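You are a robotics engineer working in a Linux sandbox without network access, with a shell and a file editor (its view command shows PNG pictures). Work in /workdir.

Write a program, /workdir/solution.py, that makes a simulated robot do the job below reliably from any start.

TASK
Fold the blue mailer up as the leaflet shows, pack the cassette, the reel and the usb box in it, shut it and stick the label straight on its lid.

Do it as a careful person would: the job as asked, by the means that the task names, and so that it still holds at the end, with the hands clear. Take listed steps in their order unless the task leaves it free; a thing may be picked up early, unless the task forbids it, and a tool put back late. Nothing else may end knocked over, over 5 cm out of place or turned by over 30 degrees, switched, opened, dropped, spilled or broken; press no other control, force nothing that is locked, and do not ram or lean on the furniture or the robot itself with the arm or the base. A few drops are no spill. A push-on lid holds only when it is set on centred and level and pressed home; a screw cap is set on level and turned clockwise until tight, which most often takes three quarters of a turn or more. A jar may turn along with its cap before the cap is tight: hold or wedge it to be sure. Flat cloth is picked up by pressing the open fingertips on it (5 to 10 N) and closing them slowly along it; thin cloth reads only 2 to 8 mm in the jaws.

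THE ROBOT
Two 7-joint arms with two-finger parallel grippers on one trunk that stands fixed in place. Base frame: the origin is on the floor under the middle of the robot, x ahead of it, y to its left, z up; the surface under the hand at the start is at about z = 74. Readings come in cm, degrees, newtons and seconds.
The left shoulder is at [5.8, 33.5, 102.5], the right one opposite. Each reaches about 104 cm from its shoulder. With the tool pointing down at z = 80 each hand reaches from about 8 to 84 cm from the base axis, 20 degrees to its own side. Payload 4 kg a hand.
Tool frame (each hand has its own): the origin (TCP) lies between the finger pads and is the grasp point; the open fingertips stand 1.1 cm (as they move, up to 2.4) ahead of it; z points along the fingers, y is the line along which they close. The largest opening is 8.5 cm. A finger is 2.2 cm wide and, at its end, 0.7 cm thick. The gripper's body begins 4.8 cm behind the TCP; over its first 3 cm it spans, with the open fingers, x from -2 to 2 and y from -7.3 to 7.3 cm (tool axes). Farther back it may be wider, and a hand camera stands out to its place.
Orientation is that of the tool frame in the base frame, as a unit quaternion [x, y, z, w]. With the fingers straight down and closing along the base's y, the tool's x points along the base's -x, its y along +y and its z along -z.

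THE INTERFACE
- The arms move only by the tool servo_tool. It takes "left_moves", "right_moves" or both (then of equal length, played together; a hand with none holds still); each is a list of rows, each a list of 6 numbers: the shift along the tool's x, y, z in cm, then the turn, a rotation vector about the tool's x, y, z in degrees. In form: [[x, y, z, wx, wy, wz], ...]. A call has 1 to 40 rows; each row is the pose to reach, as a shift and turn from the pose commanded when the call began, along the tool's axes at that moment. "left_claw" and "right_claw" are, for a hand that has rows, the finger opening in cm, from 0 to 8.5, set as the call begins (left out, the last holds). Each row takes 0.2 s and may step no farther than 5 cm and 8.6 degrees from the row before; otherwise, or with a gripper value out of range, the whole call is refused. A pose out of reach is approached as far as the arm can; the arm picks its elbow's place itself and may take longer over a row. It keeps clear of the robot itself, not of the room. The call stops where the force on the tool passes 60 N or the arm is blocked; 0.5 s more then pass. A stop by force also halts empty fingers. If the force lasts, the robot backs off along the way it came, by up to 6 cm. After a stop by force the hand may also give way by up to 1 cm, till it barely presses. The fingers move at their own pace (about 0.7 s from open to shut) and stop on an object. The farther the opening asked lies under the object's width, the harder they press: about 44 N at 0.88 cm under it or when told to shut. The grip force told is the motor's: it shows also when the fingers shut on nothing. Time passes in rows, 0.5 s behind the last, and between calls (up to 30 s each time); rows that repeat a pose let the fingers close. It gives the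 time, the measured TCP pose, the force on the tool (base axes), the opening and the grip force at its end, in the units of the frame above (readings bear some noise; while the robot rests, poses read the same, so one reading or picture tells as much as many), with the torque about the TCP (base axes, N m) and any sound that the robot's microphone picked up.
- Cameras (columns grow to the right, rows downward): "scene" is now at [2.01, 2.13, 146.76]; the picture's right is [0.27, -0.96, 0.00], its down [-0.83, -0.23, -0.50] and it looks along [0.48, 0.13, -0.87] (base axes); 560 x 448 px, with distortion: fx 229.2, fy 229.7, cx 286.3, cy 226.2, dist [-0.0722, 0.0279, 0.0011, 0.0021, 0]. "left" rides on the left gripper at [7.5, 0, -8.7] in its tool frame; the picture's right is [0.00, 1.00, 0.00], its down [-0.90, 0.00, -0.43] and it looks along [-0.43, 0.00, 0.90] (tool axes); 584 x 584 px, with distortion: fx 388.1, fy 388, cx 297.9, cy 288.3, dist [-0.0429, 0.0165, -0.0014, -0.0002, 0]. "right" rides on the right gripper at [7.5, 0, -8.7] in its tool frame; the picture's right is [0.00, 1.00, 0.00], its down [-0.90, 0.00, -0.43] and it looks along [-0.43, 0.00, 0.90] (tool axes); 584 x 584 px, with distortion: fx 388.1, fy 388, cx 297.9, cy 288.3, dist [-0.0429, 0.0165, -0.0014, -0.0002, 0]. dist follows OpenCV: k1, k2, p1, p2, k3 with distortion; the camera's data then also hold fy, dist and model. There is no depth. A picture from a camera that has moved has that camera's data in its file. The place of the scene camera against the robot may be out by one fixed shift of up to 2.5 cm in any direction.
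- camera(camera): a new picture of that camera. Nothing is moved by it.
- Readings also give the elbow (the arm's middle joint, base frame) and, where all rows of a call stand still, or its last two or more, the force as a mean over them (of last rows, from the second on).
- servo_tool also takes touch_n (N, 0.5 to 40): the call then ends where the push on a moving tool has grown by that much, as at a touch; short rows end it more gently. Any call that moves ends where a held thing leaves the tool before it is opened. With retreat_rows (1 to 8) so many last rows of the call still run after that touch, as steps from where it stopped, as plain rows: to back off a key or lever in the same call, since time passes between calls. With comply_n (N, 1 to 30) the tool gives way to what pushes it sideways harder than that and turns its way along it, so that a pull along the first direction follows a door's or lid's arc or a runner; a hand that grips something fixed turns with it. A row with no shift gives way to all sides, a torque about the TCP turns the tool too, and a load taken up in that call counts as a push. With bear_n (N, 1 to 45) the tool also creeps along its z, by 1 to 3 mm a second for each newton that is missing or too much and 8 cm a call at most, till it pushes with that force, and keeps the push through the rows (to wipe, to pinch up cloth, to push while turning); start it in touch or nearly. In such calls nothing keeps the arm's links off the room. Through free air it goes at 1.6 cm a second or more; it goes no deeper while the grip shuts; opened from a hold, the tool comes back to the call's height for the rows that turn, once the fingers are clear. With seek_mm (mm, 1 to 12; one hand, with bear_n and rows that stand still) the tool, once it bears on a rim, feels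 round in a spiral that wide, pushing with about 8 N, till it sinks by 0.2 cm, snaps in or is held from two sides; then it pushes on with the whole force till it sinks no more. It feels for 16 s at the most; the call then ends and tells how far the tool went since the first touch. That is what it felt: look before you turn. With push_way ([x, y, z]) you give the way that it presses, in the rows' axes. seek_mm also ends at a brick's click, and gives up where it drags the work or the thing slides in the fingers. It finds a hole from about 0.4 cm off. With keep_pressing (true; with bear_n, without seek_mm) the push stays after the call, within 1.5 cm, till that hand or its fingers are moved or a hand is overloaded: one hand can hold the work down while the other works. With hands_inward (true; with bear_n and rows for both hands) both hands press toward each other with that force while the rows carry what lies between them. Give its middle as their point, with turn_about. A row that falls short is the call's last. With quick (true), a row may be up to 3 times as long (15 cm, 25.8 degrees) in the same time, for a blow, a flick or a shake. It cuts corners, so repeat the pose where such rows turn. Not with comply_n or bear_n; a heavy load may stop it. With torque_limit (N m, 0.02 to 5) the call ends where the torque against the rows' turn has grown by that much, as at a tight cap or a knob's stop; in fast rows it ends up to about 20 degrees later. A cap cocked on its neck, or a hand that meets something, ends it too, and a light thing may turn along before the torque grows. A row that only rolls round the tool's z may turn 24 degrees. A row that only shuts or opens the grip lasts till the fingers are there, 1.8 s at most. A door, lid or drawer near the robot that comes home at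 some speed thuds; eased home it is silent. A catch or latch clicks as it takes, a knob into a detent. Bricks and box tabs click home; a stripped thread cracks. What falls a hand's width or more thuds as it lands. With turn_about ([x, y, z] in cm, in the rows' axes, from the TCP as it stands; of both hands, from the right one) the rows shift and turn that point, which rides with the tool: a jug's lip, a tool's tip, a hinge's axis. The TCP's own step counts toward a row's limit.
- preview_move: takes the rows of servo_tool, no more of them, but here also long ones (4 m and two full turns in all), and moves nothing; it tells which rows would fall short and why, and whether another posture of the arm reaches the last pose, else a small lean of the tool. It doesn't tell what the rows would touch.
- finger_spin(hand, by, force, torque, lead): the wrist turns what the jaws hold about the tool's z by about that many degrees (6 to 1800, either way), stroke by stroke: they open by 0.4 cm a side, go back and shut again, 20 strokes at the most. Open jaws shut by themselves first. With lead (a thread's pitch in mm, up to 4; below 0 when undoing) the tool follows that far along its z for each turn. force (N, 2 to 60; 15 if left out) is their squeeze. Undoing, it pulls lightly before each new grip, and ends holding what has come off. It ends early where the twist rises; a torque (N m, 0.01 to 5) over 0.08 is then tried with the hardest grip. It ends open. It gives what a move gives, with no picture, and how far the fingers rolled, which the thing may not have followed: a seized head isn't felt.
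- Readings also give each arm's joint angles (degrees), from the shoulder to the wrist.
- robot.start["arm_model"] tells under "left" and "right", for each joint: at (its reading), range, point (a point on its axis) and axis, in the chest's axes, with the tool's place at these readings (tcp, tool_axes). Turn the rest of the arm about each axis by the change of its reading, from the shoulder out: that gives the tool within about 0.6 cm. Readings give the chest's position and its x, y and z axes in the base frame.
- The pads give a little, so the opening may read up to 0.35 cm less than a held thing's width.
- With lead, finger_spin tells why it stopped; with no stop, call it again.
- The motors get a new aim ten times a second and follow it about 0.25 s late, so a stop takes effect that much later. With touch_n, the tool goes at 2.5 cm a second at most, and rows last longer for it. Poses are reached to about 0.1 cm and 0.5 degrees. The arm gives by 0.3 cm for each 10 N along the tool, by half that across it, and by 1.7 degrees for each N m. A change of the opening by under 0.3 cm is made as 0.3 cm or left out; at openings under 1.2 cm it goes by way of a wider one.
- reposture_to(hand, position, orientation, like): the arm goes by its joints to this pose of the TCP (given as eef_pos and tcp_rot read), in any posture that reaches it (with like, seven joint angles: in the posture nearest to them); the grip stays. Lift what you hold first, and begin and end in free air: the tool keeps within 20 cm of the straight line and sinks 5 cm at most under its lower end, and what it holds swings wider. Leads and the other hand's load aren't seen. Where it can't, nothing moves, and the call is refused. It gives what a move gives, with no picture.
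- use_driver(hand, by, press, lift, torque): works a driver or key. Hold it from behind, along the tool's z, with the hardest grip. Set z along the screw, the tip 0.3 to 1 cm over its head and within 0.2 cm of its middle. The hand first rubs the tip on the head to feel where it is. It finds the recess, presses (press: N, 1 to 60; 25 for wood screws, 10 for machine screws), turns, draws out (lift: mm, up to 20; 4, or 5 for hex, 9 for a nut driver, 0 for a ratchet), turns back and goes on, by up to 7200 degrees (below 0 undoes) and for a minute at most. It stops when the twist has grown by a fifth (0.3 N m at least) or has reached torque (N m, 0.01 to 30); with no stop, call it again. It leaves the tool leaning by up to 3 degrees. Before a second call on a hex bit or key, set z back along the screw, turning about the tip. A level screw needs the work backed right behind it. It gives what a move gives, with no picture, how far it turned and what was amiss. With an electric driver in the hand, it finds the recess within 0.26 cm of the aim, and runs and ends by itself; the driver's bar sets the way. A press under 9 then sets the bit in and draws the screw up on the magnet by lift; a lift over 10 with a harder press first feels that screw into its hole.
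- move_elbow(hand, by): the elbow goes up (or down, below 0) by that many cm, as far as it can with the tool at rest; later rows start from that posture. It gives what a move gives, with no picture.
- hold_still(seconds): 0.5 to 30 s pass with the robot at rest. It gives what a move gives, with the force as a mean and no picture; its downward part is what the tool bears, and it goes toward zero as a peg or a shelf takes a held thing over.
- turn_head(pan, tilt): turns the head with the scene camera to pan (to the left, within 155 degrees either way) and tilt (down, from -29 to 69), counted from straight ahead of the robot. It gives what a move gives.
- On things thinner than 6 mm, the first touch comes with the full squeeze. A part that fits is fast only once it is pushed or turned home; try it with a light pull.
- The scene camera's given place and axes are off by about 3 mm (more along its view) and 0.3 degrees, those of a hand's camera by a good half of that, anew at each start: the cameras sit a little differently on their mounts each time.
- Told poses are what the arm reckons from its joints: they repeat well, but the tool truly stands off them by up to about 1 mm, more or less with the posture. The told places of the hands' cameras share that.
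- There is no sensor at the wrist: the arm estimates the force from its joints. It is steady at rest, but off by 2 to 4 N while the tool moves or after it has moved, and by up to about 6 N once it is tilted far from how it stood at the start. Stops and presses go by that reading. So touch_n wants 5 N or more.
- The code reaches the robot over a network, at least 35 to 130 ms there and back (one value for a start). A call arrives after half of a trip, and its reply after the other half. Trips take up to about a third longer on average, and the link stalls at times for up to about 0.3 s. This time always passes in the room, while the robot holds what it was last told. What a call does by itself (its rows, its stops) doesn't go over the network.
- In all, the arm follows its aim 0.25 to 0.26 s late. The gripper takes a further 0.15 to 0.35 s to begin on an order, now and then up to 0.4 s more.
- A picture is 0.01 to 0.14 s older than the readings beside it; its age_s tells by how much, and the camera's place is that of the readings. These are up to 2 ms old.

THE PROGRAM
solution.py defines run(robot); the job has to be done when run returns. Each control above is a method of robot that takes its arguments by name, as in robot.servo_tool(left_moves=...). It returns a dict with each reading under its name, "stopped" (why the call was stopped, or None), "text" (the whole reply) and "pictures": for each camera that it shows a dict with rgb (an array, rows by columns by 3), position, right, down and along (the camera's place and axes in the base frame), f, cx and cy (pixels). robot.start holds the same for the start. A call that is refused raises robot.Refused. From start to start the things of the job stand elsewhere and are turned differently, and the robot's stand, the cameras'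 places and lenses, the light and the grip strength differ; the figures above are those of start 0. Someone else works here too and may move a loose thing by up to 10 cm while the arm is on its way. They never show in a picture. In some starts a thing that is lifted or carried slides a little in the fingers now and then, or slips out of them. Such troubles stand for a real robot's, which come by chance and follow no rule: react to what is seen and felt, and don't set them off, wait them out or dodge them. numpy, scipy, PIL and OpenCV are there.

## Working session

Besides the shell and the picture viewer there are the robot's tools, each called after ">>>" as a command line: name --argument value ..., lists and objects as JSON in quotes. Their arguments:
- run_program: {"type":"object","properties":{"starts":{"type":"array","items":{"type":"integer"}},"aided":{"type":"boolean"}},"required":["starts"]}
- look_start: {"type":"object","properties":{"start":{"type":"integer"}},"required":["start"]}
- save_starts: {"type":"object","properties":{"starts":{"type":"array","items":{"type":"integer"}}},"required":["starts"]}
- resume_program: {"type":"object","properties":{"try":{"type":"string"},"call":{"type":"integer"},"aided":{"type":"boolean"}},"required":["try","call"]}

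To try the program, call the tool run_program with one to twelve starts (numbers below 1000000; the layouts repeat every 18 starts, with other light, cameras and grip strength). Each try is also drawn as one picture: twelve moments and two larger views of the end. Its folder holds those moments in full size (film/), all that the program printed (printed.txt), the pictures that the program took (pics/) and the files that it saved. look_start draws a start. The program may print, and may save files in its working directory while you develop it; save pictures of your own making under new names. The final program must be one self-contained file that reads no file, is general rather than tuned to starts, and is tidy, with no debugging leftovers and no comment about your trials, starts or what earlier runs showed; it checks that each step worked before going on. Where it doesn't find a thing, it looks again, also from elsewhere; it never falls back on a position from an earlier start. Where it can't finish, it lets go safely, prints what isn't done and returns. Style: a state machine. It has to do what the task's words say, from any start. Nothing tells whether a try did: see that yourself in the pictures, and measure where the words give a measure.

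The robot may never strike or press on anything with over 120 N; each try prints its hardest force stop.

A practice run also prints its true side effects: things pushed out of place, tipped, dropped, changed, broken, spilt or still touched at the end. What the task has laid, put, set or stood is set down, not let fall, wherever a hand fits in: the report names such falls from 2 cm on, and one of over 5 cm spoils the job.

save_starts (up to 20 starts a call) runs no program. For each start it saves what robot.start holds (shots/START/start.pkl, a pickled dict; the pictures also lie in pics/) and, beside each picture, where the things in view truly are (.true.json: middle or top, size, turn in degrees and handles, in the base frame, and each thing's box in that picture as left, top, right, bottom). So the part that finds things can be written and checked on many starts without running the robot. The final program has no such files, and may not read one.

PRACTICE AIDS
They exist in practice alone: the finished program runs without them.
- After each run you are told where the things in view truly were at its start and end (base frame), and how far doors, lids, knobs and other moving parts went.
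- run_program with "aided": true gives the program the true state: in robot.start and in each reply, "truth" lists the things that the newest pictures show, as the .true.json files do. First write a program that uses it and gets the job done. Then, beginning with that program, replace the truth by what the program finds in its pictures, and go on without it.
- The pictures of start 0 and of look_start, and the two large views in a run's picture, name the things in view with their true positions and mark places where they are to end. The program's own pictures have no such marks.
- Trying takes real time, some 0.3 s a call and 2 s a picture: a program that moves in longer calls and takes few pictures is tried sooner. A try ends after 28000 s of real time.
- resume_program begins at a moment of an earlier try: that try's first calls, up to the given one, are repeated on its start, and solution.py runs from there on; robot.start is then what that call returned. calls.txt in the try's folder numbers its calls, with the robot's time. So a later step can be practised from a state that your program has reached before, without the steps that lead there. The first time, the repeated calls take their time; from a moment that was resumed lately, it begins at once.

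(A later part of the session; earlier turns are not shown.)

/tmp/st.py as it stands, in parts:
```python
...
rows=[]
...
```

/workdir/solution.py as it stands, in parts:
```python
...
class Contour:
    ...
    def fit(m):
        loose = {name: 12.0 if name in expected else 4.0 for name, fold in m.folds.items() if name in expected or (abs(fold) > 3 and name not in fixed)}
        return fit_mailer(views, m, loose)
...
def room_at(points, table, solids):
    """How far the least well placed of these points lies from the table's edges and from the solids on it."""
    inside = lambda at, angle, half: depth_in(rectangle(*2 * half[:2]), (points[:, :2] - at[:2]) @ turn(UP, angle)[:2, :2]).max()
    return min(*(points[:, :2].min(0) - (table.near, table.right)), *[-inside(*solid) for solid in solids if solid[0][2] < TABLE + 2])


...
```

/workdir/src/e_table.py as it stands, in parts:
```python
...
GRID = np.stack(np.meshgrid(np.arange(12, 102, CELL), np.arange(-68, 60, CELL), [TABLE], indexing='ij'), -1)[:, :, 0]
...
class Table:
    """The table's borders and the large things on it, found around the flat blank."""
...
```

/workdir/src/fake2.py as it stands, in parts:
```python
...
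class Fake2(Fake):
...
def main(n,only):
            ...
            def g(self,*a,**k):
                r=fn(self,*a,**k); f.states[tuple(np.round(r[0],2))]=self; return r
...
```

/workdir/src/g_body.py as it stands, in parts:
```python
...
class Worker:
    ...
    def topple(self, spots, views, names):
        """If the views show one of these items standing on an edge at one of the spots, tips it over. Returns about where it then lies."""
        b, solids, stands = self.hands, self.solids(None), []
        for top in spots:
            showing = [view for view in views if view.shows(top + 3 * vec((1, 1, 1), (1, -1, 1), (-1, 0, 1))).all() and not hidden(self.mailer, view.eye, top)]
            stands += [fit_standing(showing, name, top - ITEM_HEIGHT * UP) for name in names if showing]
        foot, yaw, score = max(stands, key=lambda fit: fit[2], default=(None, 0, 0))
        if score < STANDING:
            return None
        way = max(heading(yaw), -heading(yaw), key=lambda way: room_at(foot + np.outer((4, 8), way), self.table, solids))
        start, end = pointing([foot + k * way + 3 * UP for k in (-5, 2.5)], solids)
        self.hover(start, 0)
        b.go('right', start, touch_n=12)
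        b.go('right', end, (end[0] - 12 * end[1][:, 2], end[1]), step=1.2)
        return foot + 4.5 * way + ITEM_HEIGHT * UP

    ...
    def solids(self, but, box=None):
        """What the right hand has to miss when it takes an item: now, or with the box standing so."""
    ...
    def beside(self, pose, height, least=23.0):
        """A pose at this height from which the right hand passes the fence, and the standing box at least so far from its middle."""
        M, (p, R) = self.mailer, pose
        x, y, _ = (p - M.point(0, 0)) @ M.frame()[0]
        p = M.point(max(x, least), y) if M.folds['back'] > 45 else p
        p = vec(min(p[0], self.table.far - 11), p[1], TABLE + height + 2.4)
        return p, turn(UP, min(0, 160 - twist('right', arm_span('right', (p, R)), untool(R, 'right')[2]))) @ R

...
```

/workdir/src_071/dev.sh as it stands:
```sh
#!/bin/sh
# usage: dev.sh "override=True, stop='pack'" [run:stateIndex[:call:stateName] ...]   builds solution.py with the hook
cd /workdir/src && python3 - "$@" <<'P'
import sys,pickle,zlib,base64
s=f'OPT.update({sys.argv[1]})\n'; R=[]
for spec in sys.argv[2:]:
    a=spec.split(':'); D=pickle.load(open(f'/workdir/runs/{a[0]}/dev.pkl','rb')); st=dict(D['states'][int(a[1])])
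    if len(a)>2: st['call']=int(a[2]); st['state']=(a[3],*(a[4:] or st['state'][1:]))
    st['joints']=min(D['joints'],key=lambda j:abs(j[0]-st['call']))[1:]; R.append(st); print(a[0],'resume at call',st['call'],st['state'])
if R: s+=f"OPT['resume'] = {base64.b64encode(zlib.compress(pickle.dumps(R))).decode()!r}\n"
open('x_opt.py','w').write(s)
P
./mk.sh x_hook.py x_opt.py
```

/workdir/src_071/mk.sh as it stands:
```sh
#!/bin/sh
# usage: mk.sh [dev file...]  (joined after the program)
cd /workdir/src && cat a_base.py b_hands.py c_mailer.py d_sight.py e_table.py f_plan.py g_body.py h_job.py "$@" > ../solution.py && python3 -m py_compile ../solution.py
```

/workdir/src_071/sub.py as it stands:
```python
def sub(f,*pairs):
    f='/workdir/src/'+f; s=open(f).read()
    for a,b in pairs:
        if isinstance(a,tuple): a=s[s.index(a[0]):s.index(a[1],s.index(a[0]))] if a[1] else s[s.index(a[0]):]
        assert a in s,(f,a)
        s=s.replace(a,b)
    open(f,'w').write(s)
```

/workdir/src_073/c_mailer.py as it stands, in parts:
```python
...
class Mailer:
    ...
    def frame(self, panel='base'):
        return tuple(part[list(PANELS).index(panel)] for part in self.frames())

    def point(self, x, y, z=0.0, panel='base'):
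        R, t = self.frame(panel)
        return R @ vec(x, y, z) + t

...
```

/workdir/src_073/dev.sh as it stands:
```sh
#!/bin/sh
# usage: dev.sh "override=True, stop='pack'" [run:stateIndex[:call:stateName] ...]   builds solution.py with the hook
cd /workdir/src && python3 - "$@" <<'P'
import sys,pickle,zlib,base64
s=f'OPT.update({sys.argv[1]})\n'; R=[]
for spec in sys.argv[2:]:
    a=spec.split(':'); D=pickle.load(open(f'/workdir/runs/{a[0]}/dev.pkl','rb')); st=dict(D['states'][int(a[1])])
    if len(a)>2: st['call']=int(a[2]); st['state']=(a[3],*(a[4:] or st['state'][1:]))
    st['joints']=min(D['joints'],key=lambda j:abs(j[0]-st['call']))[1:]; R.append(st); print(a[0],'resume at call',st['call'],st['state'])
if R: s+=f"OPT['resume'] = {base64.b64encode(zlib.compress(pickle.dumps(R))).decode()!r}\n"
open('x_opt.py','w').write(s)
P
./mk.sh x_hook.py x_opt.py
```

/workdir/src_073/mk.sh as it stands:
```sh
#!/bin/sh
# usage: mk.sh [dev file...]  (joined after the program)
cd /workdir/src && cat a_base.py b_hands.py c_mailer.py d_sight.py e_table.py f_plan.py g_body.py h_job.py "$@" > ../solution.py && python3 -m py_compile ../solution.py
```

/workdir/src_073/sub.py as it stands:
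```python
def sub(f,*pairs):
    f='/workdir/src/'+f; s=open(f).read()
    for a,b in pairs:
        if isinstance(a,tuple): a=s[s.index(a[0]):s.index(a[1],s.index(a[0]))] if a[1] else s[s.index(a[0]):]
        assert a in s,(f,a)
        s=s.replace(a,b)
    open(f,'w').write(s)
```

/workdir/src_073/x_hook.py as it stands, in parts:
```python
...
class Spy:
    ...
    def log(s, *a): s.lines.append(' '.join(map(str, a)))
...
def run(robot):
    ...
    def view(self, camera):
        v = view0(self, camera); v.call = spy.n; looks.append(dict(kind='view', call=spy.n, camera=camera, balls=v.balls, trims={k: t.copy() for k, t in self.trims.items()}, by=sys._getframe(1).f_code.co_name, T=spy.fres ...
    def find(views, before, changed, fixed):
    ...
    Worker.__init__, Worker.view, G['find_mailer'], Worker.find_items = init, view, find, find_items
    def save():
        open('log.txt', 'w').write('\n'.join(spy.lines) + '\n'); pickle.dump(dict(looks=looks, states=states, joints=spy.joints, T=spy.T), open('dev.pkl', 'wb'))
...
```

```bash
cd /tmp; cat f1.txt f2.txt | sed -E 's/r:(usb box|cassette|reel)\/tip[+-] -?[0-9.]+(\[[^]]*\])?,? ?//g' | grep -v ': $' | cut -c1-170 | tr '\n' ';' | sed 's/LAYOUT/\nL/g'; echo; grep -c "park>take" f1.txt f2.txt
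cat > /tmp/rt.py <<'P'
import sys; sys.path.insert(0,'/workdir/src')
import fake2, runpy, numpy as np, time
rp=runpy.run_path
def patched(p):
    G=rp(p); W=G['Worker']; old=W.route; g=W.route.__globals__
    def route(self,start,end,first,*then):
        t0=time.process_time(); r=old(self,start,end,first,*then); M=self.mailer; loc=lambda p:((p-M.point(0,0))@M.frame()[0])[:2].round(1)
        sol=self.solids(None)[-3:]
        if M.folds['back']>45:
            cl=lambda r:min(g['clearance'](row,5.4,sol) for row in self.hands.rows('right',r,3))
            print('ROUTE',loc(start[0]),'cam %.0f'%g['untool'](start[1],'right')[2],'via',[(float(loc(p)[0]),round(g['untool'](R,'right')[2])) for p,R in r[:3]],'clear %.1f was %.1f'%(cl(r),cl([self.beside(start,first)]+[self.beside(end,h) for h in then])),'edge %.1f'%(min(p[1] for p,_ in r)-self.table.right),'%.1fs'%(time.process_time()-t0))
        return r
    W.route=route; return G
runpy.run_path=patched
for n in sys.argv[1].split(','): fake2.main(int(n),['nothing'])
P
(python3 rt.py 0,2,6,7,8 > r1.txt & python3 rt.py 15,16,17,10,1 > r2.txt; wait); cat r1.txt r2.txt
```

```text
L 0;time 720;
L 1;time 744;
L 2;time 729;
L 3;46 park>take:1394: r:far/ 0.4;59 park>go_home:1402: r:far/ 0.2;time 714;
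L 4;time 734;
L 5;time 703;
L 6;59 park>go_home:1402: r:far/ 0.3;time 701;
L 7;42 park>take:1394: r:far/ 0.3;time 718;
L 8;time 728;
L 9;time 695;
L 10;10 park>take:1394: r:far/ 0.4;time 761;
L 11;time 734;
L 12;Traceback (most recent call last):;  File "/workdir/src/fake2.py", line 75, in <module>;    for n in sys.argv[1].split(','): print('
L',n); main(int(n),sys.argv[2:]);                                                        ~~~~^^^^^^^^^^^^^^^^^^^^^;  File "/workdir/src/fake2.py", line 34, in main;    G=runpy.run_path('/workdir/solution.py')['Job'].survey.__globals__; f=Fake2(G,n); Mailer=G['Mailer']; Job=G['Job']; Hands=G['Hands'];                                                                          ~~~~~^^^^^;  File "/workdir/src/fake2.py", line 8, in __init__;    L=pickle.load(open('/workdir/dev/layouts.pkl','rb'))[n]; Fake.__init__(s,G,n,G['Mailer'](*L['M'])); s.L=L; T=L['T']; s.grip={'left':0,'right':0};      ~~~~~~~~~~~~~~~~~~~~~~~~~~~~~~~~~~~~~~~~~~~~~~~~~~^^^;KeyError: 12;
f1.txt:25
f2.txt:8
ROUTE [12.3 16. ] cam 90 via [(23.0, 90), (23.0, 163), (20.5, 168)] clear 0.6 was -1.2 edge 2.7 0.2s
ROUTE [20.5 24.9] cam 180 via [(20.5, 165), (20.5, 165), (23.0, 164)] clear 1.3 was 2.3 edge 2.7 0.1s
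ROUTE [ 16.9 -12.6] cam 150 via [(18.0, 150), (18.0, 150), (18.0, 171)] clear 3.1 was 4.4 edge 7.7 0.1s
time 720
ROUTE [16.3 16.4] cam 90 via [(23.0, 90), (23.0, 160), (20.5, 164)] clear 0.6 was -1.1 edge 4.7 0.2s
ROUTE [ 16.  -13.5] cam 0 via [(18.0, 0), (18.0, 0), (18.0, 168)] clear 2.7 was 4.2 edge 9.7 0.2s
ROUTE [22.9  7.3] cam 150 via [(22.9, 150), (22.9, 150), (20.5, 164)] clear 1.3 was 1.9 edge 4.8 0.1s
time 729
ROUTE [19.4 16.3] cam 90 via [(23.0, 90), (23.0, 170), (23.0, 173)] clear 1.1 was -1.2 edge 9.2 0.2s
ROUTE [28.  27.4] cam 180 via [(27.8, 165), (27.8, 165), (20.5, 176)] clear 1.4 was 3.3 edge 5.2 0.1s
ROUTE [ 27.6 -10.6] cam 150 via [(27.6, 150), (27.6, 150), (18.0, 180)] clear 3.3 was 4.7 edge 4.3 0.1s
time 701
ROUTE [22.  32.6] cam 180 via [(22.0, 165), (22.0, 165), (23.0, 168)] clear 1.8 was 2.0 edge 9.7 0.2s
ROUTE [23.9 -4.5] cam 90 via [(23.9, 90), (23.9, 90), (18.0, 174)] clear 2.9 was 4.5 edge 8.8 0.2s
ROUTE [28.9 21.6] cam 150 via [(28.9, 150), (28.9, 150), (20.5, 171)] clear 1.6 was 3.4 edge 3.8 0.1s
time 718
ROUTE [18.8 16.4] cam 90 via [(23.0, 90), (23.0, 163), (20.5, 168)] clear 0.6 was -1.2 edge 2.7 0.2s
ROUTE [22.   7.3] cam 180 via [(22.0, 165), (22.0, 165), (20.5, 168)] clear 0.8 was 1.5 edge 3.7 0.1s
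ROUTE [ 13.9 -14.7] cam 120 via [(18.0, 120), (18.0, 120), (18.0, 172)] clear 3.1 was 4.4 edge 7.7 0.2s
time 728Traceback (most recent call last):
  File "/tmp/rt.py", line 15, in <module>
    for n in sys.argv[1].split(','): fake2.main(int(n),['nothing'])
                                     ~~~~~~~~~~^^^^^^^^^^^^^^^^^^^^
  File "/workdir/src/fake2.py", line 34, in main
    G=runpy.run_path('/workdir/solution.py')['Job'].survey.__globals__; f=Fake2(G,n); Mailer=G['Mailer']; Job=G['Job']; Hands=G['Hands']
                                                                          ~~~~~^^^^^
  File "/workdir/src/fake2.py", line 8, in __init__
    L=pickle.load(open('/workdir/dev/layouts.pkl','rb'))[n]; Fake.__init__(s,G,n,G['Mailer'](*L['M'])); s.L=L; T=L['T']; s.grip={'left':0,'right':0}
      ~~~~~~~~~~~~~~~~~~~~~~~~~~~~~~~~~~~~~~~~~~~~~~~~~~^^^
KeyError: 15
```

```bash
cd /workdir/src; cat > /tmp/e.py <<'P'
from sub import sub
sub('x_hook.py',
 ("camera=camera, balls=v.balls,","camera=camera, balls=v.balls, opening=v.opening,"),
 ("    def save():","""    item0, stand0, col0 = G['fit_item'], G['fit_standing'], Table.colours
    def item(views, name, near, reach):
        r = item0(views, name, near, reach)
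        if reach < 1: spy.log('FIT', spy.n, name, len(views), f'moved {np.linalg.norm(r[0] - near):.2f} score {r[2]:.2f}')
        return r
    def stand(views, name, near):
        r = stand0(views, name, near); spy.log('STAND', name, len(views), r[0].round(1), r[1], f'{r[2]:.2f}'); return r
    def col(self, view, level=GRID, leeway=0.6):
        r = col0(self, view, level, leeway)
        if level.ndim == 2: spy.log('SPOT', spy.n, f'{(r[0] | r[1]).mean():.2f} dim {r[2].mean():.2f} max {r[2].max():.2f}')
        return r
    G['fit_item'], G['fit_standing'], Table.colours = item, stand, col
    def save():"""))
P
PYTHONPATH=. python3 /tmp/e.py; ./dev.sh "fails=6, override=False, stop='open_up'"; sed -n 36,58p ../runs/073_start212/calls.txt | cut -c1-100
```

```text
36 58.6 s servo_tool
37 60.2 s servo_tool
38 61.1 s servo_tool
39 62.0 s servo_tool
40 62.8 s servo_tool
41 63.7 s servo_tool
42 65.3 s servo_tool
43 66.4 s servo_tool
44 68.2 s servo_tool
45 70.4 s servo_tool
46 70.5 s camera
47 70.7 s camera
48 70.8 s camera
49 72.1 s servo_tool
50 73.8 s servo_tool
51 75.8 s servo_tool
52 76.0 s camera
53 78.9 s servo_tool
54 79.0 s camera
55 82.0 s servo_tool
56 82.2 s camera
57 85.2 s servo_tool
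58 85.4 s camera
```

>>> resume_program --try "073_start212" --call 45 --aided true

```text
start 212: the program ran to its end; ended at 222 s after 84 calls; force stops 0; side effects: none; picture: runs/074_start212/film.png
truly, at the start (base frame, cm): blue mailer middle [52.3, 4.8, 74.1], turned -123.0 degrees; cassette middle [59.8, -31.7, 74.8], turned 130.0 degrees; blue mailer inside top [52.6, 4.6, 74.3], turned -123.0 degrees; reel middle [52.3, -18.3, 74.8], turned 63.0 degrees; usb box middle [70.5, -22.6, 74.8], turned -99.0 degrees; label middle [50.3, 38.8, 81.5], turned -72.0 degrees; blue mailer left front ear middle [51.1, 19.3, 74.1], turned to -0.0 degrees (shut 90.0, open 0.0); label feeder middle [53.8, 40.0, 77.7], turned -72.0 degrees; blue mailer left outer wall middle [59.1, 15.5, 74.1], turned to -0.0 degrees (shut 90.0, open 0.0); blue mailer left wall top middle [61.0, 18.5, 74.1], turned to 0.0 degrees (shut 90.0, open 0.0); blue mailer left inner wall middle [62.9, 21.4, 74.1], turned to 0.0 degrees (shut 90.0, open 0.0); blue mailer front wall middle [44.8, 9.6, 74.1], turned to 0.0 degrees (shut 90.0, open 0.0); blue mailer left back ear middle [65.9, 9.8, 74.1], turned to 0.0 degrees (shut 90.0, open 0.0); blue mailer back wall middle [59.8, 0.0, 74.1], turned to -0.0 degrees (shut 90.0, open 0.0); blue mailer right front ear middle [38.7, -0.1, 74.1], turned to -0.0 degrees (shut 90.0, open 0.0); blue mailer right inner wall middle [41.6, -11.8, 74.1], turned to 0.0 degrees (shut 90.0, open 0.0)
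truly, at the end (base frame, cm): blue mailer middle [48.3, -0.9, 74.2], turned -89.0 degrees; cassette middle [59.8, -31.7, 74.8], turned 130.0 degrees; blue mailer inside top [48.7, -0.9, 74.3], turned -89.0 degrees; reel middle [38.1, -28.4, 74.8], turned -131.0 degrees; usb box middle [70.6, -28.0, 74.8], turned 0.0 degrees; label middle [50.3, 38.8, 81.5], turned -72.0 degrees; label feeder middle [53.8, 40.0, 77.7], turned -72.0 degrees; blue mailer right inner wall middle [48.5, -20.6, 74.2], turned to 0.0 degrees (shut 90.0, open 0.0); blue mailer left inner wall middle [48.1, 18.8, 74.2], turned to 0.0 degrees (shut 90.0, open 0.0); blue mailer right wall top middle [48.5, -17.1, 74.2], turned to 0.0 degrees (shut 90.0, open 0.0); blue mailer left wall top middle [48.1, 15.3, 74.2], turned to 0.0 degrees (shut 90.0, open 0.0); blue mailer right outer wall middle [48.5, -13.5, 74.2], turned to -0.0 degrees (shut 90.0, open 0.0); leaflet middle [73.1, 50.0, 87.3], turned -90.0 degrees; blue mailer right front ear middle [39.7, -12.5, 74.2], turned to 0.0 degrees (shut 90.0, open 0.0); blue mailer left outer wall middle [48.2, 11.7, 74.2], turned to 0.0 degrees (shut 90.0, open 0.0); blue mailer right back ear middle [57.2, -12.3, 74.2], turned to 0.0 degrees (shut 90.0, open 0.0)
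truly, parts that move: blue mailer left front ear turns from 90 (shut) to 0 (open) degrees: -0 at the start, -0 to -0 on the way, 0 at the end; blue mailer left outer wall turns from 90 (shut) to 0 (open) degrees: -0 at the start, -0 to -0 on the way, 0 at the end; blue mailer left wall top turns from 90 (shut) to 0 (open) degrees: 0 at the start, 0 to 0 on the way, 0 at the end; blue mailer left inner wall turns from 90 (shut) to 0 (open) degrees: 0 at the start, 0 to 0 on the way, 0 at the end; blue mailer front wall turns from 90 (shut) to 0 (open) degrees: 0 at the start, 0 to 0 on the way, -0 at the end; blue mailer left back ear turns from 90 (shut) to 0 (open) degrees: 0 at the start, 0 to 0 on the way, 0 at the end; blue mailer back wall turns from 90 (shut) to 0 (open) degrees: -0 at the start, -0 to -0 on the way, -0 at the end; blue mailer right front ear turns from 90 (shut) to 0 (open) degrees: -0 at the start, -0 to -0 on the way, 0 at the end
```

```bash
cd /workdir; md5sum solution.py; cut -c1-170 runs/074_start212/log.txt | grep -v "^  .*servo\|peer\|go_home" | head -90; cat runs/074_start212/printed.txt
```

```text
f6b360b14ab4b3a60ada5f198e2304b0  solution.py
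STATE 0 survey call 0 t 0
  1 72s survey:1327  |   
  6 80s survey:1336 l[52.2,5.2,98.6]F[-2,-2,2]w0.00g23 |   
  8 83s survey:1336 l[53.8,3.7,99.0]F[0,-2,0]w0.00g23 |   
  10 86s survey:1338 l[46.0,35.1,104.0]F[-0,-4,-0]w0.00g23 |   
  11 89s survey:1336 r[52.3,0.1,98.7]F[0,-4,-0]w0.00g36 |   
  13 92s survey:1336 r[53.9,1.6,99.0]F[1,-4,-0]w0.00g36 |   
  15 96s survey:1338 r[45.9,-35.0,104.0]F[1,-2,-0]w0.00g36 |   
STATE 1 arrange call 15 t 96
  26 110s find_items:1106<find_items:2027 r[44.8,-13.3,102.0]F[1,-5,-0]w0.00g36 |   
  30 116s find_items:1109<find_items:2027  |   
  32 118s find_items:1111<find_items:2027  |   
  39 134s find_items:1113<find_items:2027 r[67.3,-26.8,102.0]F[-2,-4,-0]w0.00g36 |   
STAND reel 2 [ 47.7 -14.6  74. ] 8 0.49
STAND reel 2 [ 69.6 -21.1  74. ] 176 0.43
STAND reel 1 [ 69.9 -24.7  74. ] 88 0.34
  40 137s hover:1176<topple:1133 r[42.7,-15.3,91.4]F[2,-4,0]w0.00g36 |   
  41 143s topple:1134<find_items:1114 r[42.7,-15.3,79.4]F[-1,-3,-1]w0.00g36 |   
  42 147s topple:1135<find_items:1114 r[50.2,-14.3,91.4]F[0,-3,-1]w0.00g35 |   
  49 157s find_items:1119<find_items:2027 r[48.1,-12.0,102.0]F[-2,-3,-1]w0.00g35 |   
ITEMS UB:70.4,-22.7,81(off 0.1,0.1,0) cassette:59.5,-31.8,132(off 0.3,0.1,-2) reel:52.2,-15.3,0(off -4.4,0.7,-0)
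STATE 2 arrange call 49 t 157
  50 160s hover:1176<take:1198 r[51.4,-14.8,88.3]F[1,-3,-2]w7.15g0 |   
FIT 51 reel 2 moved 0.03 score 0.43
  52 162s take:1203<park:1394 r[52.0,-15.1,79.3]F[-0,-4,-0]w7.15g0 |   
FIT 53 reel 1 moved 0.05 score 0.59
  54 164s take:1206<park:1394 r[52.1,-15.2,76.3]F[0,-3,-1]w7.15g0 |   
  55 167s take:1207<park:1394 r[52.1,-15.1,76.4]F[1,-5,3]w5.35g25 |  reel@52.3,-15.2,74.8,-131.0t180  
  56 170s park:1397<arrange:1360 r[37.9,-28.4,77.3]F[-0,-4,-1]w5.35g25 |  reel@38.1,-28.5,75.7,-131.0t180  
  57 171s set_down:1216<park:1398 r[38.0,-28.4,76.4]F[-1,-3,4]w5.35g25 |  reel@38.1,-28.4,74.8,-131.0t180  
  58 173s set_down:1222<park:1398 r[37.9,-28.4,76.3]F[-0,-3,1]w6.12g0 |   
  59 174s park:1399<arrange:1360 r[37.2,-28.0,88.3]F[0,-4,-1]w6.12g0 |   
STATE 3 arrange call 62 t 178
  64 184s slide:1414<arrange:1362 l[54.0,22.4,76.4]F[-3,-1,8]w0.00g23 r[50.1,-12.8,76.4]F[-4,-3,8]w0.00g34 |   
  65 189s slide:1416<arrange:1362 l[39.9,13.8,76.4]F[2,2,5]w0.00g23 r[55.4,-15.7,76.4]F[1,-2,3]w0.00g34 |  BM@48.3,-0.9,74.2,-89.0t0  
  66 191s slide:1417<arrange:1362 l[39.9,13.9,94.4]F[0,-1,-1]w0.00g24 r[55.2,-15.8,94.4]F[-2,-1,-1]w0.00g34 |   
  67 195s look:1073<slide:1420 l[49.3,14.3,99.1]F[-2,-3,1]w0.00g23 r[49.4,-15.9,99.0]F[0,-3,-1]w0.00g34 |   
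LOOK 68 48.2,-1.0,270.7  cpu0.4  || off 0.10,0.12,0.1 
STATE 4 arrange call 67 t 195
  71 200s hover:1176<take:1198 r[70.6,-21.7,88.5]F[1,-3,-1]w6.07g0 |   
FIT 72 usb box 2 moved 0.05 score 0.75
  73 202s take:1203<park:1394 r[70.5,-22.4,79.5]F[-1,-4,-2]w6.07g0 |   
FIT 74 usb box 1 moved 0.15 score 0.72
  75 204s take:1206<park:1394 r[70.4,-22.5,76.5]F[2,-2,-1]w6.07g0 |   
  76 206s take:1207<park:1394 r[70.4,-22.5,76.5]F[2,-2,-0]w4.13g20 |   
  77 211s park:1397<arrange:1360 r[70.4,-28.1,77.5]F[0,-1,1]w4.13g20 |  UB@70.5,-28.1,75.8,0.0t0  
  78 212s set_down:1216<park:1398 r[70.5,-28.0,76.5]F[-1,-2,-0]w4.13g21 |  UB@70.6,-28.0,74.8,0.0t0  
  79 214s set_down:1222<park:1398 r[70.5,-28.0,76.5]F[-1,-2,-0]w5.04g0 |   
  80 216s park:1399<arrange:1360 r[69.5,-28.0,88.4]F[0,-2,-0]w5.04g0 |   
STATE 5 arrange call 83 t 222
STATE 6 open_up call 83 t 222
```

```bash
cd /workdir/src; cat > /tmp/e.py <<'P'
from sub import sub
sub('g_body.py',
 ('''        foot, yaw, score = max(stands, key=lambda fit: fit[2], default=(None, 0, 0))
''','''        foot, yaw, score = max((fit for fit in stands if room_at(fit[0][None], self.table, solids) > 0.3), key=lambda fit: fit[2], default=(None, 0, 0))
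'''))
P
PYTHONPATH=. python3 /tmp/e.py; ./mk.sh; python3 - <<'P'
import runpy,types,numpy as np
G=runpy.run_path('/workdir/solution.py'); v=G['vec']
t=types.SimpleNamespace(near=33,right=-38)
s=[(v(89,0,74),0,v(5,200,11.5)),(v(70.4,-22.7,75.6),81,v(4,2.1,0))]
print(G['room_at'](v(69.6,-21.1,74)[None],t,s),G['room_at'](v(47.7,-14.6,74)[None],t,s))
P
./dev.sh "fails=8, override=False"
```

```text
-1.0595541834595095 14.700000000000003
```

>>> run_program --starts '[212,213,215,223]' --aided true

```text
start 212: the program ran to its end; ended at 981 s after 459 calls; force stops 0; side effects: none; picture: runs/075_start212/film.png
truly, at the start (base frame, cm): blue mailer middle [52.3, 4.8, 74.1], turned -123.0 degrees; cassette middle [59.8, -31.7, 74.8], turned 130.0 degrees; blue mailer inside top [52.6, 4.6, 74.3], turned -123.0 degrees; reel middle [52.3, -18.3, 74.8], turned 63.0 degrees; usb box middle [70.5, -22.6, 74.8], turned -99.0 degrees; label middle [50.3, 38.8, 81.5], turned -72.0 degrees; blue mailer left front ear middle [51.1, 19.3, 74.1], turned to -0.0 degrees (shut 90.0, open 0.0); label feeder middle [53.8, 40.0, 77.7], turned -72.0 degrees; blue mailer left outer wall middle [59.1, 15.5, 74.1], turned to -0.0 degrees (shut 90.0, open 0.0); blue mailer left wall top middle [61.0, 18.5, 74.1], turned to 0.0 degrees (shut 90.0, open 0.0); blue mailer left inner wall middle [62.9, 21.4, 74.1], turned to 0.0 degrees (shut 90.0, open 0.0); blue mailer front wall middle [44.8, 9.6, 74.1], turned to 0.0 degrees (shut 90.0, open 0.0); blue mailer left back ear middle [65.9, 9.8, 74.1], turned to 0.0 degrees (shut 90.0, open 0.0); blue mailer back wall middle [59.8, 0.0, 74.1], turned to -0.0 degrees (shut 90.0, open 0.0); blue mailer right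 front ear middle [38.7, -0.1, 74.1], turned to -0.0 degrees (shut 90.0, open 0.0); blue mailer right inner wall middle [41.6, -11.8, 74.1], turned to 0.0 degrees (shut 90.0, open 0.0)
truly, at the end (base frame, cm): label middle [45.6, -7.6, 80.6], turned -88.0 degrees; label feeder middle [53.8, 40.0, 77.7], turned -72.0 degrees; blue mailer right wall top middle [45.8, -14.6, 80.6], turned to 91.1 degrees (shut 90.0, open 0.0); blue mailer right outer wall middle [45.8, -14.9, 77.4], turned to 89.6 degrees (shut 90.0, open 0.0); blue mailer right inner wall middle [45.8, -14.2, 77.4], turned to 88.3 degrees (shut 90.0, open 0.0); blue mailer right front ear middle [42.6, -14.7, 77.3], turned to 89.5 degrees (shut 90.0, open 0.0); blue mailer right lid wing middle [45.9, -13.3, 78.1], turned to 102.0 degrees (shut 90.0, open 0.0); leaflet middle [73.1, 50.0, 87.3], turned -90.0 degrees; blue mailer lid middle [45.6, -5.6, 80.4], turned to 91.5 degrees (shut 90.0, open 0.0); blue mailer left wall top middle [45.3, 3.4, 80.6], turned to 91.5 degrees (shut 90.0, open 0.0); blue mailer front wall middle [39.9, -5.7, 77.4], turned to 89.4 degrees (shut 90.0, open 0.0); blue mailer tuck flap middle [40.2, -5.7, 77.3], turned to 88.1 degrees (shut 90.0, open 0.0); blue mailer back wall middle [51.2, -5.4, 77.4], turned to 91.0 degrees (shut 90.0, open 0.0); blue mailer left outer wall middle [45.3, 3.8, 77.4], turned to 89.6 degrees (shut 90.0, open 0.0); blue mailer left inner wall middle [45.3, 3.1, 77.4], turned to 87.8 degrees (shut 90.0, open 0.0); blue mailer left front ear middle [42.2, 3.4, 77.3], turned to 89.5 degrees (shut 90.0, open 0.0)
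truly, parts that move: blue mailer left front ear turns from 90 (shut) to 0 (open) degrees: -0 at the start, -76.8 to 156.1 on the way, 89.5 at the end; blue mailer left outer wall turns from 90 (shut) to 0 (open) degrees: -0 at the start, -0 to 90.4 on the way, 89.6 at the end; blue mailer left wall top turns from 90 (shut) to 0 (open) degrees: 0 at the start, 0 to 98.7 on the way, 91.5 at the end; blue mailer left inner wall turns from 90 (shut) to 0 (open) degrees: 0 at the start, 0 to 109.8 on the way, 87.8 at the end; blue mailer front wall turns from 90 (shut) to 0 (open) degrees: 0 at the start, 0 to 160.7 on the way, 89.4 at the end; blue mailer left back ear turns from 90 (shut) to 0 (open) degrees: 0 at the start, -75.3 to 151.7 on the way, 89.5 at the end; blue mailer back wall turns from 90 (shut) to 0 (open) degrees: -0 at the start, -0 to 160.2 on the way, 91 at the end; blue mailer right front ear turns from 90 (shut) to 0 (open) degrees: -0 at the start, -76.8 to 152.5 on the way, 89.5 at the end
Trying to pack the cassette, the reel and the usb box: the usb box has moved from under the fingers

start 213: the program ran to its end; ended at 1028 s after 515 calls; force stops 0; side effects: none; picture: runs/075_start213/film.png
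truly, at the start (base frame, cm): blue mailer middle [39.0, -4.8, 74.1], turned -103.0 degrees; cassette middle [52.5, -30.5, 74.8], turned -63.0 degrees; blue mailer inside top [39.4, -4.9, 74.3], turned -103.0 degrees; reel middle [57.5, -41.0, 74.8], turned 33.0 degrees; usb box middle [68.9, -38.3, 74.8], turned -83.0 degrees; label middle [45.3, 32.8, 81.5], turned -98.0 degrees; blue mailer left back ear middle [50.1, 4.5, 74.1], turned to 0.0 degrees (shut 90.0, open 0.0); blue mailer left outer wall middle [41.8, 7.5, 74.1], turned to -0.0 degrees (shut 90.0, open 0.0); blue mailer left wall top middle [42.6, 11.0, 74.1], turned to 0.0 degrees (shut 90.0, open 0.0); blue mailer back wall middle [47.7, -6.8, 74.1], turned to -0.0 degrees (shut 90.0, open 0.0); blue mailer left inner wall middle [43.4, 14.4, 74.1], turned to 0.0 degrees (shut 90.0, open 0.0); blue mailer left lid wing middle [58.6, 1.6, 74.1], turned to 0.0 degrees (shut 90.0, open 0.0); blue mailer left front ear middle [33.0, 8.4, 74.1], turned to -0.0 degrees (shut 90.0, open 0.0); blue mailer lid middle [56.2, -8.7, 74.1], turned to -0.0 degrees (shut 90.0, open 0.0); blue mailer front wall middle [30.3, -2.8, 74.1], turned to 0.0 degrees (shut 90.0, open 0.0); blue mailer right back ear middle [45.0, -17.9, 74.1], turned to 0.0 degrees (shut 90.0, open 0.0)
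truly, at the end (base frame, cm): blue mailer middle [45.4, -18.9, 74.1], turned -89.0 degrees; label middle [45.6, -21.0, 80.6], turned -89.0 degrees; blue mailer right wall top middle [45.6, -27.9, 80.6], turned to 91.2 degrees (shut 90.0, open 0.0); label feeder middle [49.0, 32.2, 77.7], turned -98.0 degrees; blue mailer right lid wing middle [45.7, -26.6, 78.1], turned to 101.8 degrees (shut 90.0, open 0.0); blue mailer right outer wall middle [45.6, -28.2, 77.4], turned to 89.6 degrees (shut 90.0, open 0.0); blue mailer right inner wall middle [45.6, -27.5, 77.4], turned to 88.1 degrees (shut 90.0, open 0.0); blue mailer right front ear middle [42.4, -28.0, 77.3], turned to 89.5 degrees (shut 90.0, open 0.0); blue mailer lid middle [45.4, -18.9, 80.4], turned to 91.5 degrees (shut 90.0, open 0.0); leaflet middle [67.4, 36.6, 87.3], turned -89.0 degrees; blue mailer back wall middle [51.0, -18.8, 77.4], turned to 90.9 degrees (shut 90.0, open 0.0); blue mailer front wall middle [39.7, -19.0, 77.4], turned to 89.4 degrees (shut 90.0, open 0.0); blue mailer tuck flap middle [40.0, -19.0, 77.3], turned to 88.1 degrees (shut 90.0, open 0.0); blue mailer left wall top middle [45.2, -9.9, 80.6], turned to 91.4 degrees (shut 90.0, open 0.0); blue mailer left lid wing middle [45.3, -11.2, 78.1], turned to 101.8 degrees (shut 90.0, open 0.0); blue mailer left inner wall middle [45.2, -10.3, 77.4], turned to 88.0 degrees (shut 90.0, open 0.0)
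truly, parts that move: blue mailer left back ear turns from 90 (shut) to 0 (open) degrees: 0 at the start, -76.4 to 150.6 on the way, 89.5 at the end; blue mailer left outer wall turns from 90 (shut) to 0 (open) degrees: -0 at the start, -0 to 90.4 on the way, 89.6 at the end; blue mailer left wall top turns from 90 (shut) to 0 (open) degrees: 0 at the start, 0 to 98.5 on the way, 91.4 at the end; blue mailer back wall turns from 90 (shut) to 0 (open) degrees: -0 at the start, -0 to 160.5 on the way, 90.9 at the end; blue mailer left inner wall turns from 90 (shut) to 0 (open) degrees: 0 at the start, 0 to 109.6 on the way, 88 at the end; blue mailer left lid wing turns from 90 (shut) to 0 (open) degrees: 0 at the start, 0 to 172 on the way, 101.8 at the end; blue mailer left front ear turns from 90 (shut) to 0 (open) degrees: -0 at the start, -76.8 to 152.8 on the way, 89.5 at the end; blue mailer lid turns from 90 (shut) to 0 (open) degrees: -0 at the start, -45.2 to 91.5 on the way, 91.5 at the end
Trying to pack the cassette, the reel and the usb box: the usb box has moved from under the fingers
Trying to pack the cassette, the reel and the usb box: the right hand was stopped: stopped in row 4 (right hand): the force on the tool changed by as much as was asked; the commanded pose now lies on the row's line, as far along as the tool got

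start 215: the program ran to its end; ended at 982 s after 462 calls; force stops 0; side effects: none; picture: runs/075_start215/film.png
truly, at the start (base frame, cm): blue mailer middle [50.9, -5.9, 74.1], turned -119.0 degrees; cassette middle [78.3, -16.9, 75.1], turned 6.0 degrees; blue mailer inside top [51.2, -6.1, 74.3], turned -119.0 degrees; reel middle [52.9, -30.1, 74.8], turned 21.0 degrees; usb box middle [73.3, -26.0, 75.1], turned 134.0 degrees; label middle [40.5, 36.3, 81.5], turned -97.0 degrees; blue mailer right back ear middle [53.0, -20.2, 74.1], turned to -0.0 degrees (shut 90.0, open 0.0); blue mailer right lid wing middle [61.3, -23.6, 74.2], turned to 0.0 degrees (shut 90.0, open 0.0); blue mailer right inner wall middle [41.4, -23.1, 74.1], turned to 0.0 degrees (shut 90.0, open 0.0); blue mailer right wall top middle [43.1, -20.1, 74.1], turned to 0.0 degrees (shut 90.0, open 0.0); blue mailer right outer wall middle [44.8, -16.9, 74.1], turned to -0.0 degrees (shut 90.0, open 0.0); blue mailer left front ear middle [48.7, 8.4, 74.1], turned to -0.0 degrees (shut 90.0, open 0.0); blue mailer front wall middle [43.1, -1.6, 74.1], turned to 0.0 degrees (shut 90.0, open 0.0); blue mailer left outer wall middle [56.9, 5.2, 74.1], turned to -0.0 degrees (shut 90.0, open 0.0); blue mailer left wall top middle [58.7, 8.3, 74.1], turned to 0.0 degrees (shut 90.0, open 0.0); blue mailer back wall middle [58.7, -10.1, 74.1], turned to -0.0 degrees (shut 90.0, open 0.0)
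truly, at the end (base frame, cm): blue mailer middle [45.5, -14.6, 74.1], turned -88.0 degrees; label middle [45.5, -16.7, 80.6], turned -88.0 degrees; blue mailer right wall top middle [45.7, -23.6, 80.6], turned to 91.2 degrees (shut 90.0, open 0.0); label feeder middle [44.2, 35.9, 77.7], turned -97.0 degrees; blue mailer right outer wall middle [45.7, -23.9, 77.4], turned to 89.6 degrees (shut 90.0, open 0.0); blue mailer right lid wing middle [45.8, -22.3, 78.1], turned to 102.0 degrees (shut 90.0, open 0.0); blue mailer right inner wall middle [45.7, -23.2, 77.4], turned to 88.2 degrees (shut 90.0, open 0.0); blue mailer right front ear middle [42.6, -23.7, 77.3], turned to 89.5 degrees (shut 90.0, open 0.0); blue mailer lid middle [45.5, -14.6, 80.4], turned to 91.5 degrees (shut 90.0, open 0.0); leaflet middle [68.1, 42.4, 87.3], turned -77.0 degrees; blue mailer front wall middle [39.8, -14.7, 77.4], turned to 89.4 degrees (shut 90.0, open 0.0); blue mailer back wall middle [51.1, -14.4, 77.4], turned to 90.9 degrees (shut 90.0, open 0.0); blue mailer tuck flap middle [40.1, -14.7, 77.3], turned to 88.1 degrees (shut 90.0, open 0.0); blue mailer left wall top middle [45.2, -5.6, 80.6], turned to 91.9 degrees (shut 90.0, open 0.0); blue mailer left lid wing middle [45.4, -6.9, 78.1], turned to 101.9 degrees (shut 90.0, open 0.0); blue mailer left inner wall middle [45.2, -5.9, 77.4], turned to 87.5 degrees (shut 90.0, open 0.0)
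truly, parts that move: blue mailer right back ear turns from 90 (shut) to 0 (open) degrees: -0 at the start, -75.8 to 151.8 on the way, 89.5 at the end; blue mailer right lid wing turns from 90 (shut) to 0 (open) degrees: 0 at the start, 0 to 172 on the way, 102 at the end; blue mailer right inner wall turns from 90 (shut) to 0 (open) degrees: 0 at the start, 0 to 101.7 on the way, 88.2 at the end; blue mailer right wall top turns from 90 (shut) to 0 (open) degrees: 0 at the start, 0 to 94.3 on the way, 91.2 at the end; blue mailer right outer wall turns from 90 (shut) to 0 (open) degrees: -0 at the start, -0 to 90.4 on the way, 89.6 at the end; blue mailer left front ear turns from 90 (shut) to 0 (open) degrees: -0 at the start, -77.5 to 155 on the way, 89.5 at the end; blue mailer front wall turns from 90 (shut) to 0 (open) degrees: 0 at the start, 0 to 160.9 on the way, 89.4 at the end; blue mailer left outer wall turns from 90 (shut) to 0 (open) degrees: -0 at the start, -0 to 90.4 on the way, 89.6 at the end

start 223: the program ran to its end; ended at 1006 s after 487 calls; force stops 0; side effects: none; picture: runs/075_start223/film.png
truly, at the start (base frame, cm): blue mailer middle [61.6, -4.5, 74.2], turned 36.0 degrees; cassette middle [49.4, -28.2, 74.8], turned 18.0 degrees; blue mailer inside top [61.4, -4.2, 74.3], turned 36.0 degrees; reel middle [69.2, -34.5, 74.8], turned -132.0 degrees; usb box middle [80.3, -18.3, 74.8], turned -13.0 degrees; label middle [53.3, 37.5, 81.5], turned -90.0 degrees; blue mailer left front ear middle [57.3, -18.3, 74.2], turned to -0.0 degrees (shut 90.0, open 0.0); blue mailer left inner wall middle [45.6, -15.9, 74.2], turned to -0.0 degrees (shut 90.0, open 0.0); blue mailer left wall top middle [48.4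, -13.9, 74.2], turned to -0.0 degrees (shut 90.0, open 0.0); blue mailer left outer wall middle [51.3, -11.8, 74.2], turned to 0.0 degrees (shut 90.0, open 0.0); blue mailer tuck flap middle [46.5, 16.7, 74.1], turned to 0.0 degrees (shut 90.0, open 0.0); blue mailer lid middle [51.3, 9.9, 74.2], turned to -0.0 degrees (shut 90.0, open 0.0); blue mailer front wall middle [66.8, -11.7, 74.2], turned to -0.0 degrees (shut 90.0, open 0.0); blue mailer left lid wing middle [42.7, 3.7, 74.2], turned to -0.0 degrees (shut 90.0, open 0.0); blue mailer right lid wing middle [60.0, 16.1, 74.2], turned to -0.0 degrees (shut 90.0, open 0.0); blue mailer back wall middle [56.4, 2.8, 74.2], turned to -0.0 degrees (shut 90.0, open 0.0)
truly, at the end (base frame, cm): label middle [43.6, -9.5, 80.6], turned -91.0 degrees; label feeder middle [57.1, 37.5, 77.7], turned -90.0 degrees; blue mailer right wall top middle [43.5, -16.4, 80.6], turned to 92.0 degrees (shut 90.0, open 0.0); blue mailer right outer wall middle [43.5, -16.8, 77.4], turned to 89.6 degrees (shut 90.0, open 0.0); blue mailer right inner wall middle [43.5, -16.1, 77.4], turned to 87.3 degrees (shut 90.0, open 0.0); blue mailer right lid wing middle [43.6, -15.1, 78.1], turned to 101.8 degrees (shut 90.0, open 0.0); blue mailer right front ear middle [40.3, -16.4, 77.3], turned to 89.5 degrees (shut 90.0, open 0.0); blue mailer lid middle [43.7, -7.4, 80.4], turned to 91.5 degrees (shut 90.0, open 0.0); blue mailer back wall middle [49.2, -7.5, 77.4], turned to 91.0 degrees (shut 90.0, open 0.0); blue mailer tuck flap middle [38.2, -7.3, 77.3], turned to 88.1 degrees (shut 90.0, open 0.0); blue mailer front wall middle [37.9, -7.3, 77.4], turned to 89.4 degrees (shut 90.0, open 0.0); blue mailer left wall top middle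 [43.7, 1.6, 80.6], turned to 92.4 degrees (shut 90.0, open 0.0); leaflet middle [78.1, 50.0, 87.3], turned -90.0 degrees; blue mailer left outer wall middle [43.7, 1.9, 77.4], turned to 89.6 degrees (shut 90.0, open 0.0); blue mailer left inner wall middle [43.7, 1.2, 77.4], turned to 86.9 degrees (shut 90.0, open 0.0); blue mailer left front ear middle [40.6, 1.6, 77.3], turned to 89.5 degrees (shut 90.0, open 0.0)
truly, parts that move: blue mailer left front ear turns from 90 (shut) to 0 (open) degrees: -0 at the start, -77.2 to 152.8 on the way, 89.5 at the end; blue mailer left inner wall turns from 90 (shut) to 0 (open) degrees: -0 at the start, -0 to 97.7 on the way, 86.9 at the end; blue mailer left wall top turns from 90 (shut) to 0 (open) degrees: -0 at the start, -0 to 97.7 on the way, 92.4 at the end; blue mailer left outer wall turns from 90 (shut) to 0 (open) degrees: 0 at the start, 0 to 90.4 on the way, 89.6 at the end; blue mailer tuck flap turns from 90 (shut) to 0 (open) degrees: 0 at the start, -0.5 to 115 on the way, 88.1 at the end; blue mailer lid turns from 90 (shut) to 0 (open) degrees: -0 at the start, -45.9 to 91.5 on the way, 91.5 at the end; blue mailer front wall turns from 90 (shut) to 0 (open) degrees: -0 at the start, -0 to 160.8 on the way, 89.4 at the end; blue mailer left lid wing turns from 90 (shut) to 0 (open) degrees: -0 at the start, -0 to 172 on the way, 100.9 at the end
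Trying to pack the cassette, the reel and the usb box: the usb box has moved from under the fingers
```

```bash
cd /workdir/runs; for r in 075*; do echo $r; grep "^FIT\|^SPOT\|^STAND" $r/log.txt | sed 's/moved //; s/score //; s/FIT //' | tr '\n' ';'; echo; done; for r in 075_start212 075_start213 075_start223; do echo == $r; grep -B5 -A3 "^FAILED" $r/log.txt | cut -c1-190; done; grep -h "^ITEMS" 075_start213/log.txt
```

```text
075_start212
29 reel 2 0.03 0.57;31 reel 1 0.00 0.70;50 usb box 2 0.03 0.73;52 usb box 1 0.09 0.71;SPOT 157 1.00 dim 0.05 max 0.21;260 usb box 1 0.40 0.73;262 usb box 1 1.45 0.30;291 usb box 1 0.43 0.76;293 usb box 1 0.07 0.75;308 cassette 2 0.10 0.62;310 cassette 1 0.12 0.70;322 reel 2 0.05 0.56;324 reel 1 0.05 0.65;
075_start213
29 cassette 2 0.00 0.66;31 cassette 1 0.03 0.64;50 usb box 2 0.03 0.72;52 usb box 1 0.03 0.69;SPOT 156 1.00 dim 0.03 max 0.19;274 usb box 1 0.00 0.63;276 usb box 1 1.13 0.14;315 usb box 1 0.14 0.37;317 usb box 1 0.77 0.49;347 usb box 1 0.03 0.67;349 usb box 1 0.03 0.76;364 cassette 2 0.05 0.71;366 cassette 1 0.04 0.68;378 reel 1 0.08 0.76;380 reel 1 0.00 0.78;
075_start215
28 reel 2 0.00 0.60;30 reel 1 0.03 0.70;42 usb box 2 0.05 0.68;44 usb box 1 0.17 0.70;56 cassette 2 0.47 0.52;58 cassette 1 0.60 0.50;77 cassette 2 0.48 0.53;79 cassette 1 0.27 0.55;SPOT 184 1.00 dim 0.09 max 0.71;293 usb box 1 0.33 0.64;295 usb box 1 0.14 0.68;310 cassette 2 0.20 0.46;312 cassette 1 0.24 0.57;324 reel 1 0.03 0.61;326 reel 1 0.00 0.71;
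075_start223
28 cassette 2 0.14 0.76;30 cassette 1 0.17 0.63;57 usb box 2 0.07 0.68;59 usb box 1 0.03 0.76;SPOT 165 1.00 dim 0.05 max 0.34;269 usb box 2 0.03 0.83;271 usb box 1 1.31 0.28;300 usb box 1 0.07 0.73;302 usb box 1 0.03 0.82;317 cassette 2 0.07 0.71;319 cassette 1 0.10 0.73;331 reel 2 0.03 0.57;333 reel 1 0.05 0.75;
== 075_start212
STATE 38 pack usb box call 258 t 589
  259 592s hover:1176<take:1198 r[64.7,-21.6,88.6]F[2,-3,-0]w6.00g0 |   
FIT 260 usb box 1 moved 0.40 score 0.73
  261 594s take:1203<pack:1694 r[65.0,-22.2,79.6]F[2,-3,-1]w6.00g0 |  UB@70.1,-23.8,74.8,-91.0t0  
FIT 262 usb box 1 moved 1.45 score 0.30
FAILED the usb box has moved from under the fingers
STATE 39 recover call 261 t 594
  263 596s back_off:1313<recover:1928 r[65.0,-21.6,86.7]F[0,-4,0]w6.00g0 |   
  264 597s back_off:1316<recover:1928 r[65.0,-21.7,100.0]F[-0,-3,-1]w6.00g0 |   
== 075_start213
STATE 38 pack usb box call 272 t 594
  273 596s hover:1176<take:1198 r[68.2,-38.4,88.6]F[2,1,0]w6.00g0 |   
FIT 274 usb box 1 moved 0.00 score 0.63
  275 598s take:1203<pack:1694 r[68.8,-38.4,79.6]F[-1,1,-1]w6.00g0 |  UB@71.1,-31.4,74.8,-2.0t0  
FIT 276 usb box 1 moved 1.13 score 0.14
FAILED the usb box has moved from under the fingers
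STATE 39 recover call 275 t 598
  277 599s back_off:1313<recover:1928 r[68.4,-38.5,86.6]F[0,2,-1]w6.00g0 |   
  278 601s back_off:1316<recover:1928 r[68.4,-38.4,100.1]F[0,2,0]w6.00g0 |   
--
  314 649s hover:1176<take:1198 r[70.1,-28.3,88.6]F[1,1,-1]w6.00g0 |   
FIT 315 usb box 1 moved 0.14 score 0.37
  316 651s take:1203<pack:1694 r[70.7,-28.3,79.6]F[-2,-0,-1]w6.00g0 |   
FIT 317 usb box 1 moved 0.77 score 0.49
  318 653s take:1206<pack:1694 r[71.0,-28.4,77.5]F[-2,1,1]w6.00g0 |  stopped in row 4 (right hand): the force on the tool changed by as much as was asked; the commanded pose now lies on the 
FAILED the right hand was stopped: stopped in row 4 (right hand): the force on the tool changed by as much as was asked; the commanded pose now lies on the row's line, as far along as the to
STATE 42 recover call 318 t 653
  319 654s back_off:1313<recover:1928 r[70.5,-28.3,84.4]F[0,1,-2]w6.00g0 |   
  320 655s back_off:1316<recover:1928 l[46.0,35.1,104.0]F[-2,0,1]w0.00g19 |   
== 075_start223
STATE 39 pack usb box call 267 t 587
  268 589s hover:1176<take:1198 r[78.6,-26.3,88.1]F[0,1,1]w5.99g0 |   
FIT 269 usb box 2 moved 0.03 score 0.83
  270 591s take:1203<pack:1694 r[81.4,-26.4,79.6]F[1,2,1]w5.99g0 |  UB@81.2,-18.0,74.8,2.0t0  
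FIT 271 usb box 1 moved 1.31 score 0.28
FAILED the usb box has moved from under the fingers
STATE 40 recover call 270 t 591
  272 593s back_off:1313<recover:1928 r[79.2,-26.4,86.3]F[-1,3,2]w5.99g0 |   
  273 594s back_off:1316<recover:1928 l[46.0,35.0,104.0]F[0,-0,-0]w0.00g28 |   
ITEMS UB:69.0,-38.2,97(off -0.1,-0.1,0) reel:57.6,-40.9,2(off -0.1,-0.1,0) cassette:52.6,-30.4,116(off -0.1,-0.1,0)
ITEMS cassette:35.1,-37.5,90(off -0.1,-0.1,-0) reel:57.6,-40.9,1(off -0.1,-0.1,0) UB:69.2,-38.4,-0(off -0.0,-0.1,0)
ITEMS cassette:35.1,-37.5,90(off -0.1,-0.1,-0) reel:57.6,-40.9,2(off -0.1,-0.1,0) UB:71.1,-28.3,-2(off 0.0,-3.1,-0)
ITEMS cassette:35.1,-37.5,90(off -0.1,-0.1,-0) UB:71.3,-31.4,-2(off -0.1,-0.0,0) reel:57.6,-40.9,2(off -0.1,-0.1,0)
```

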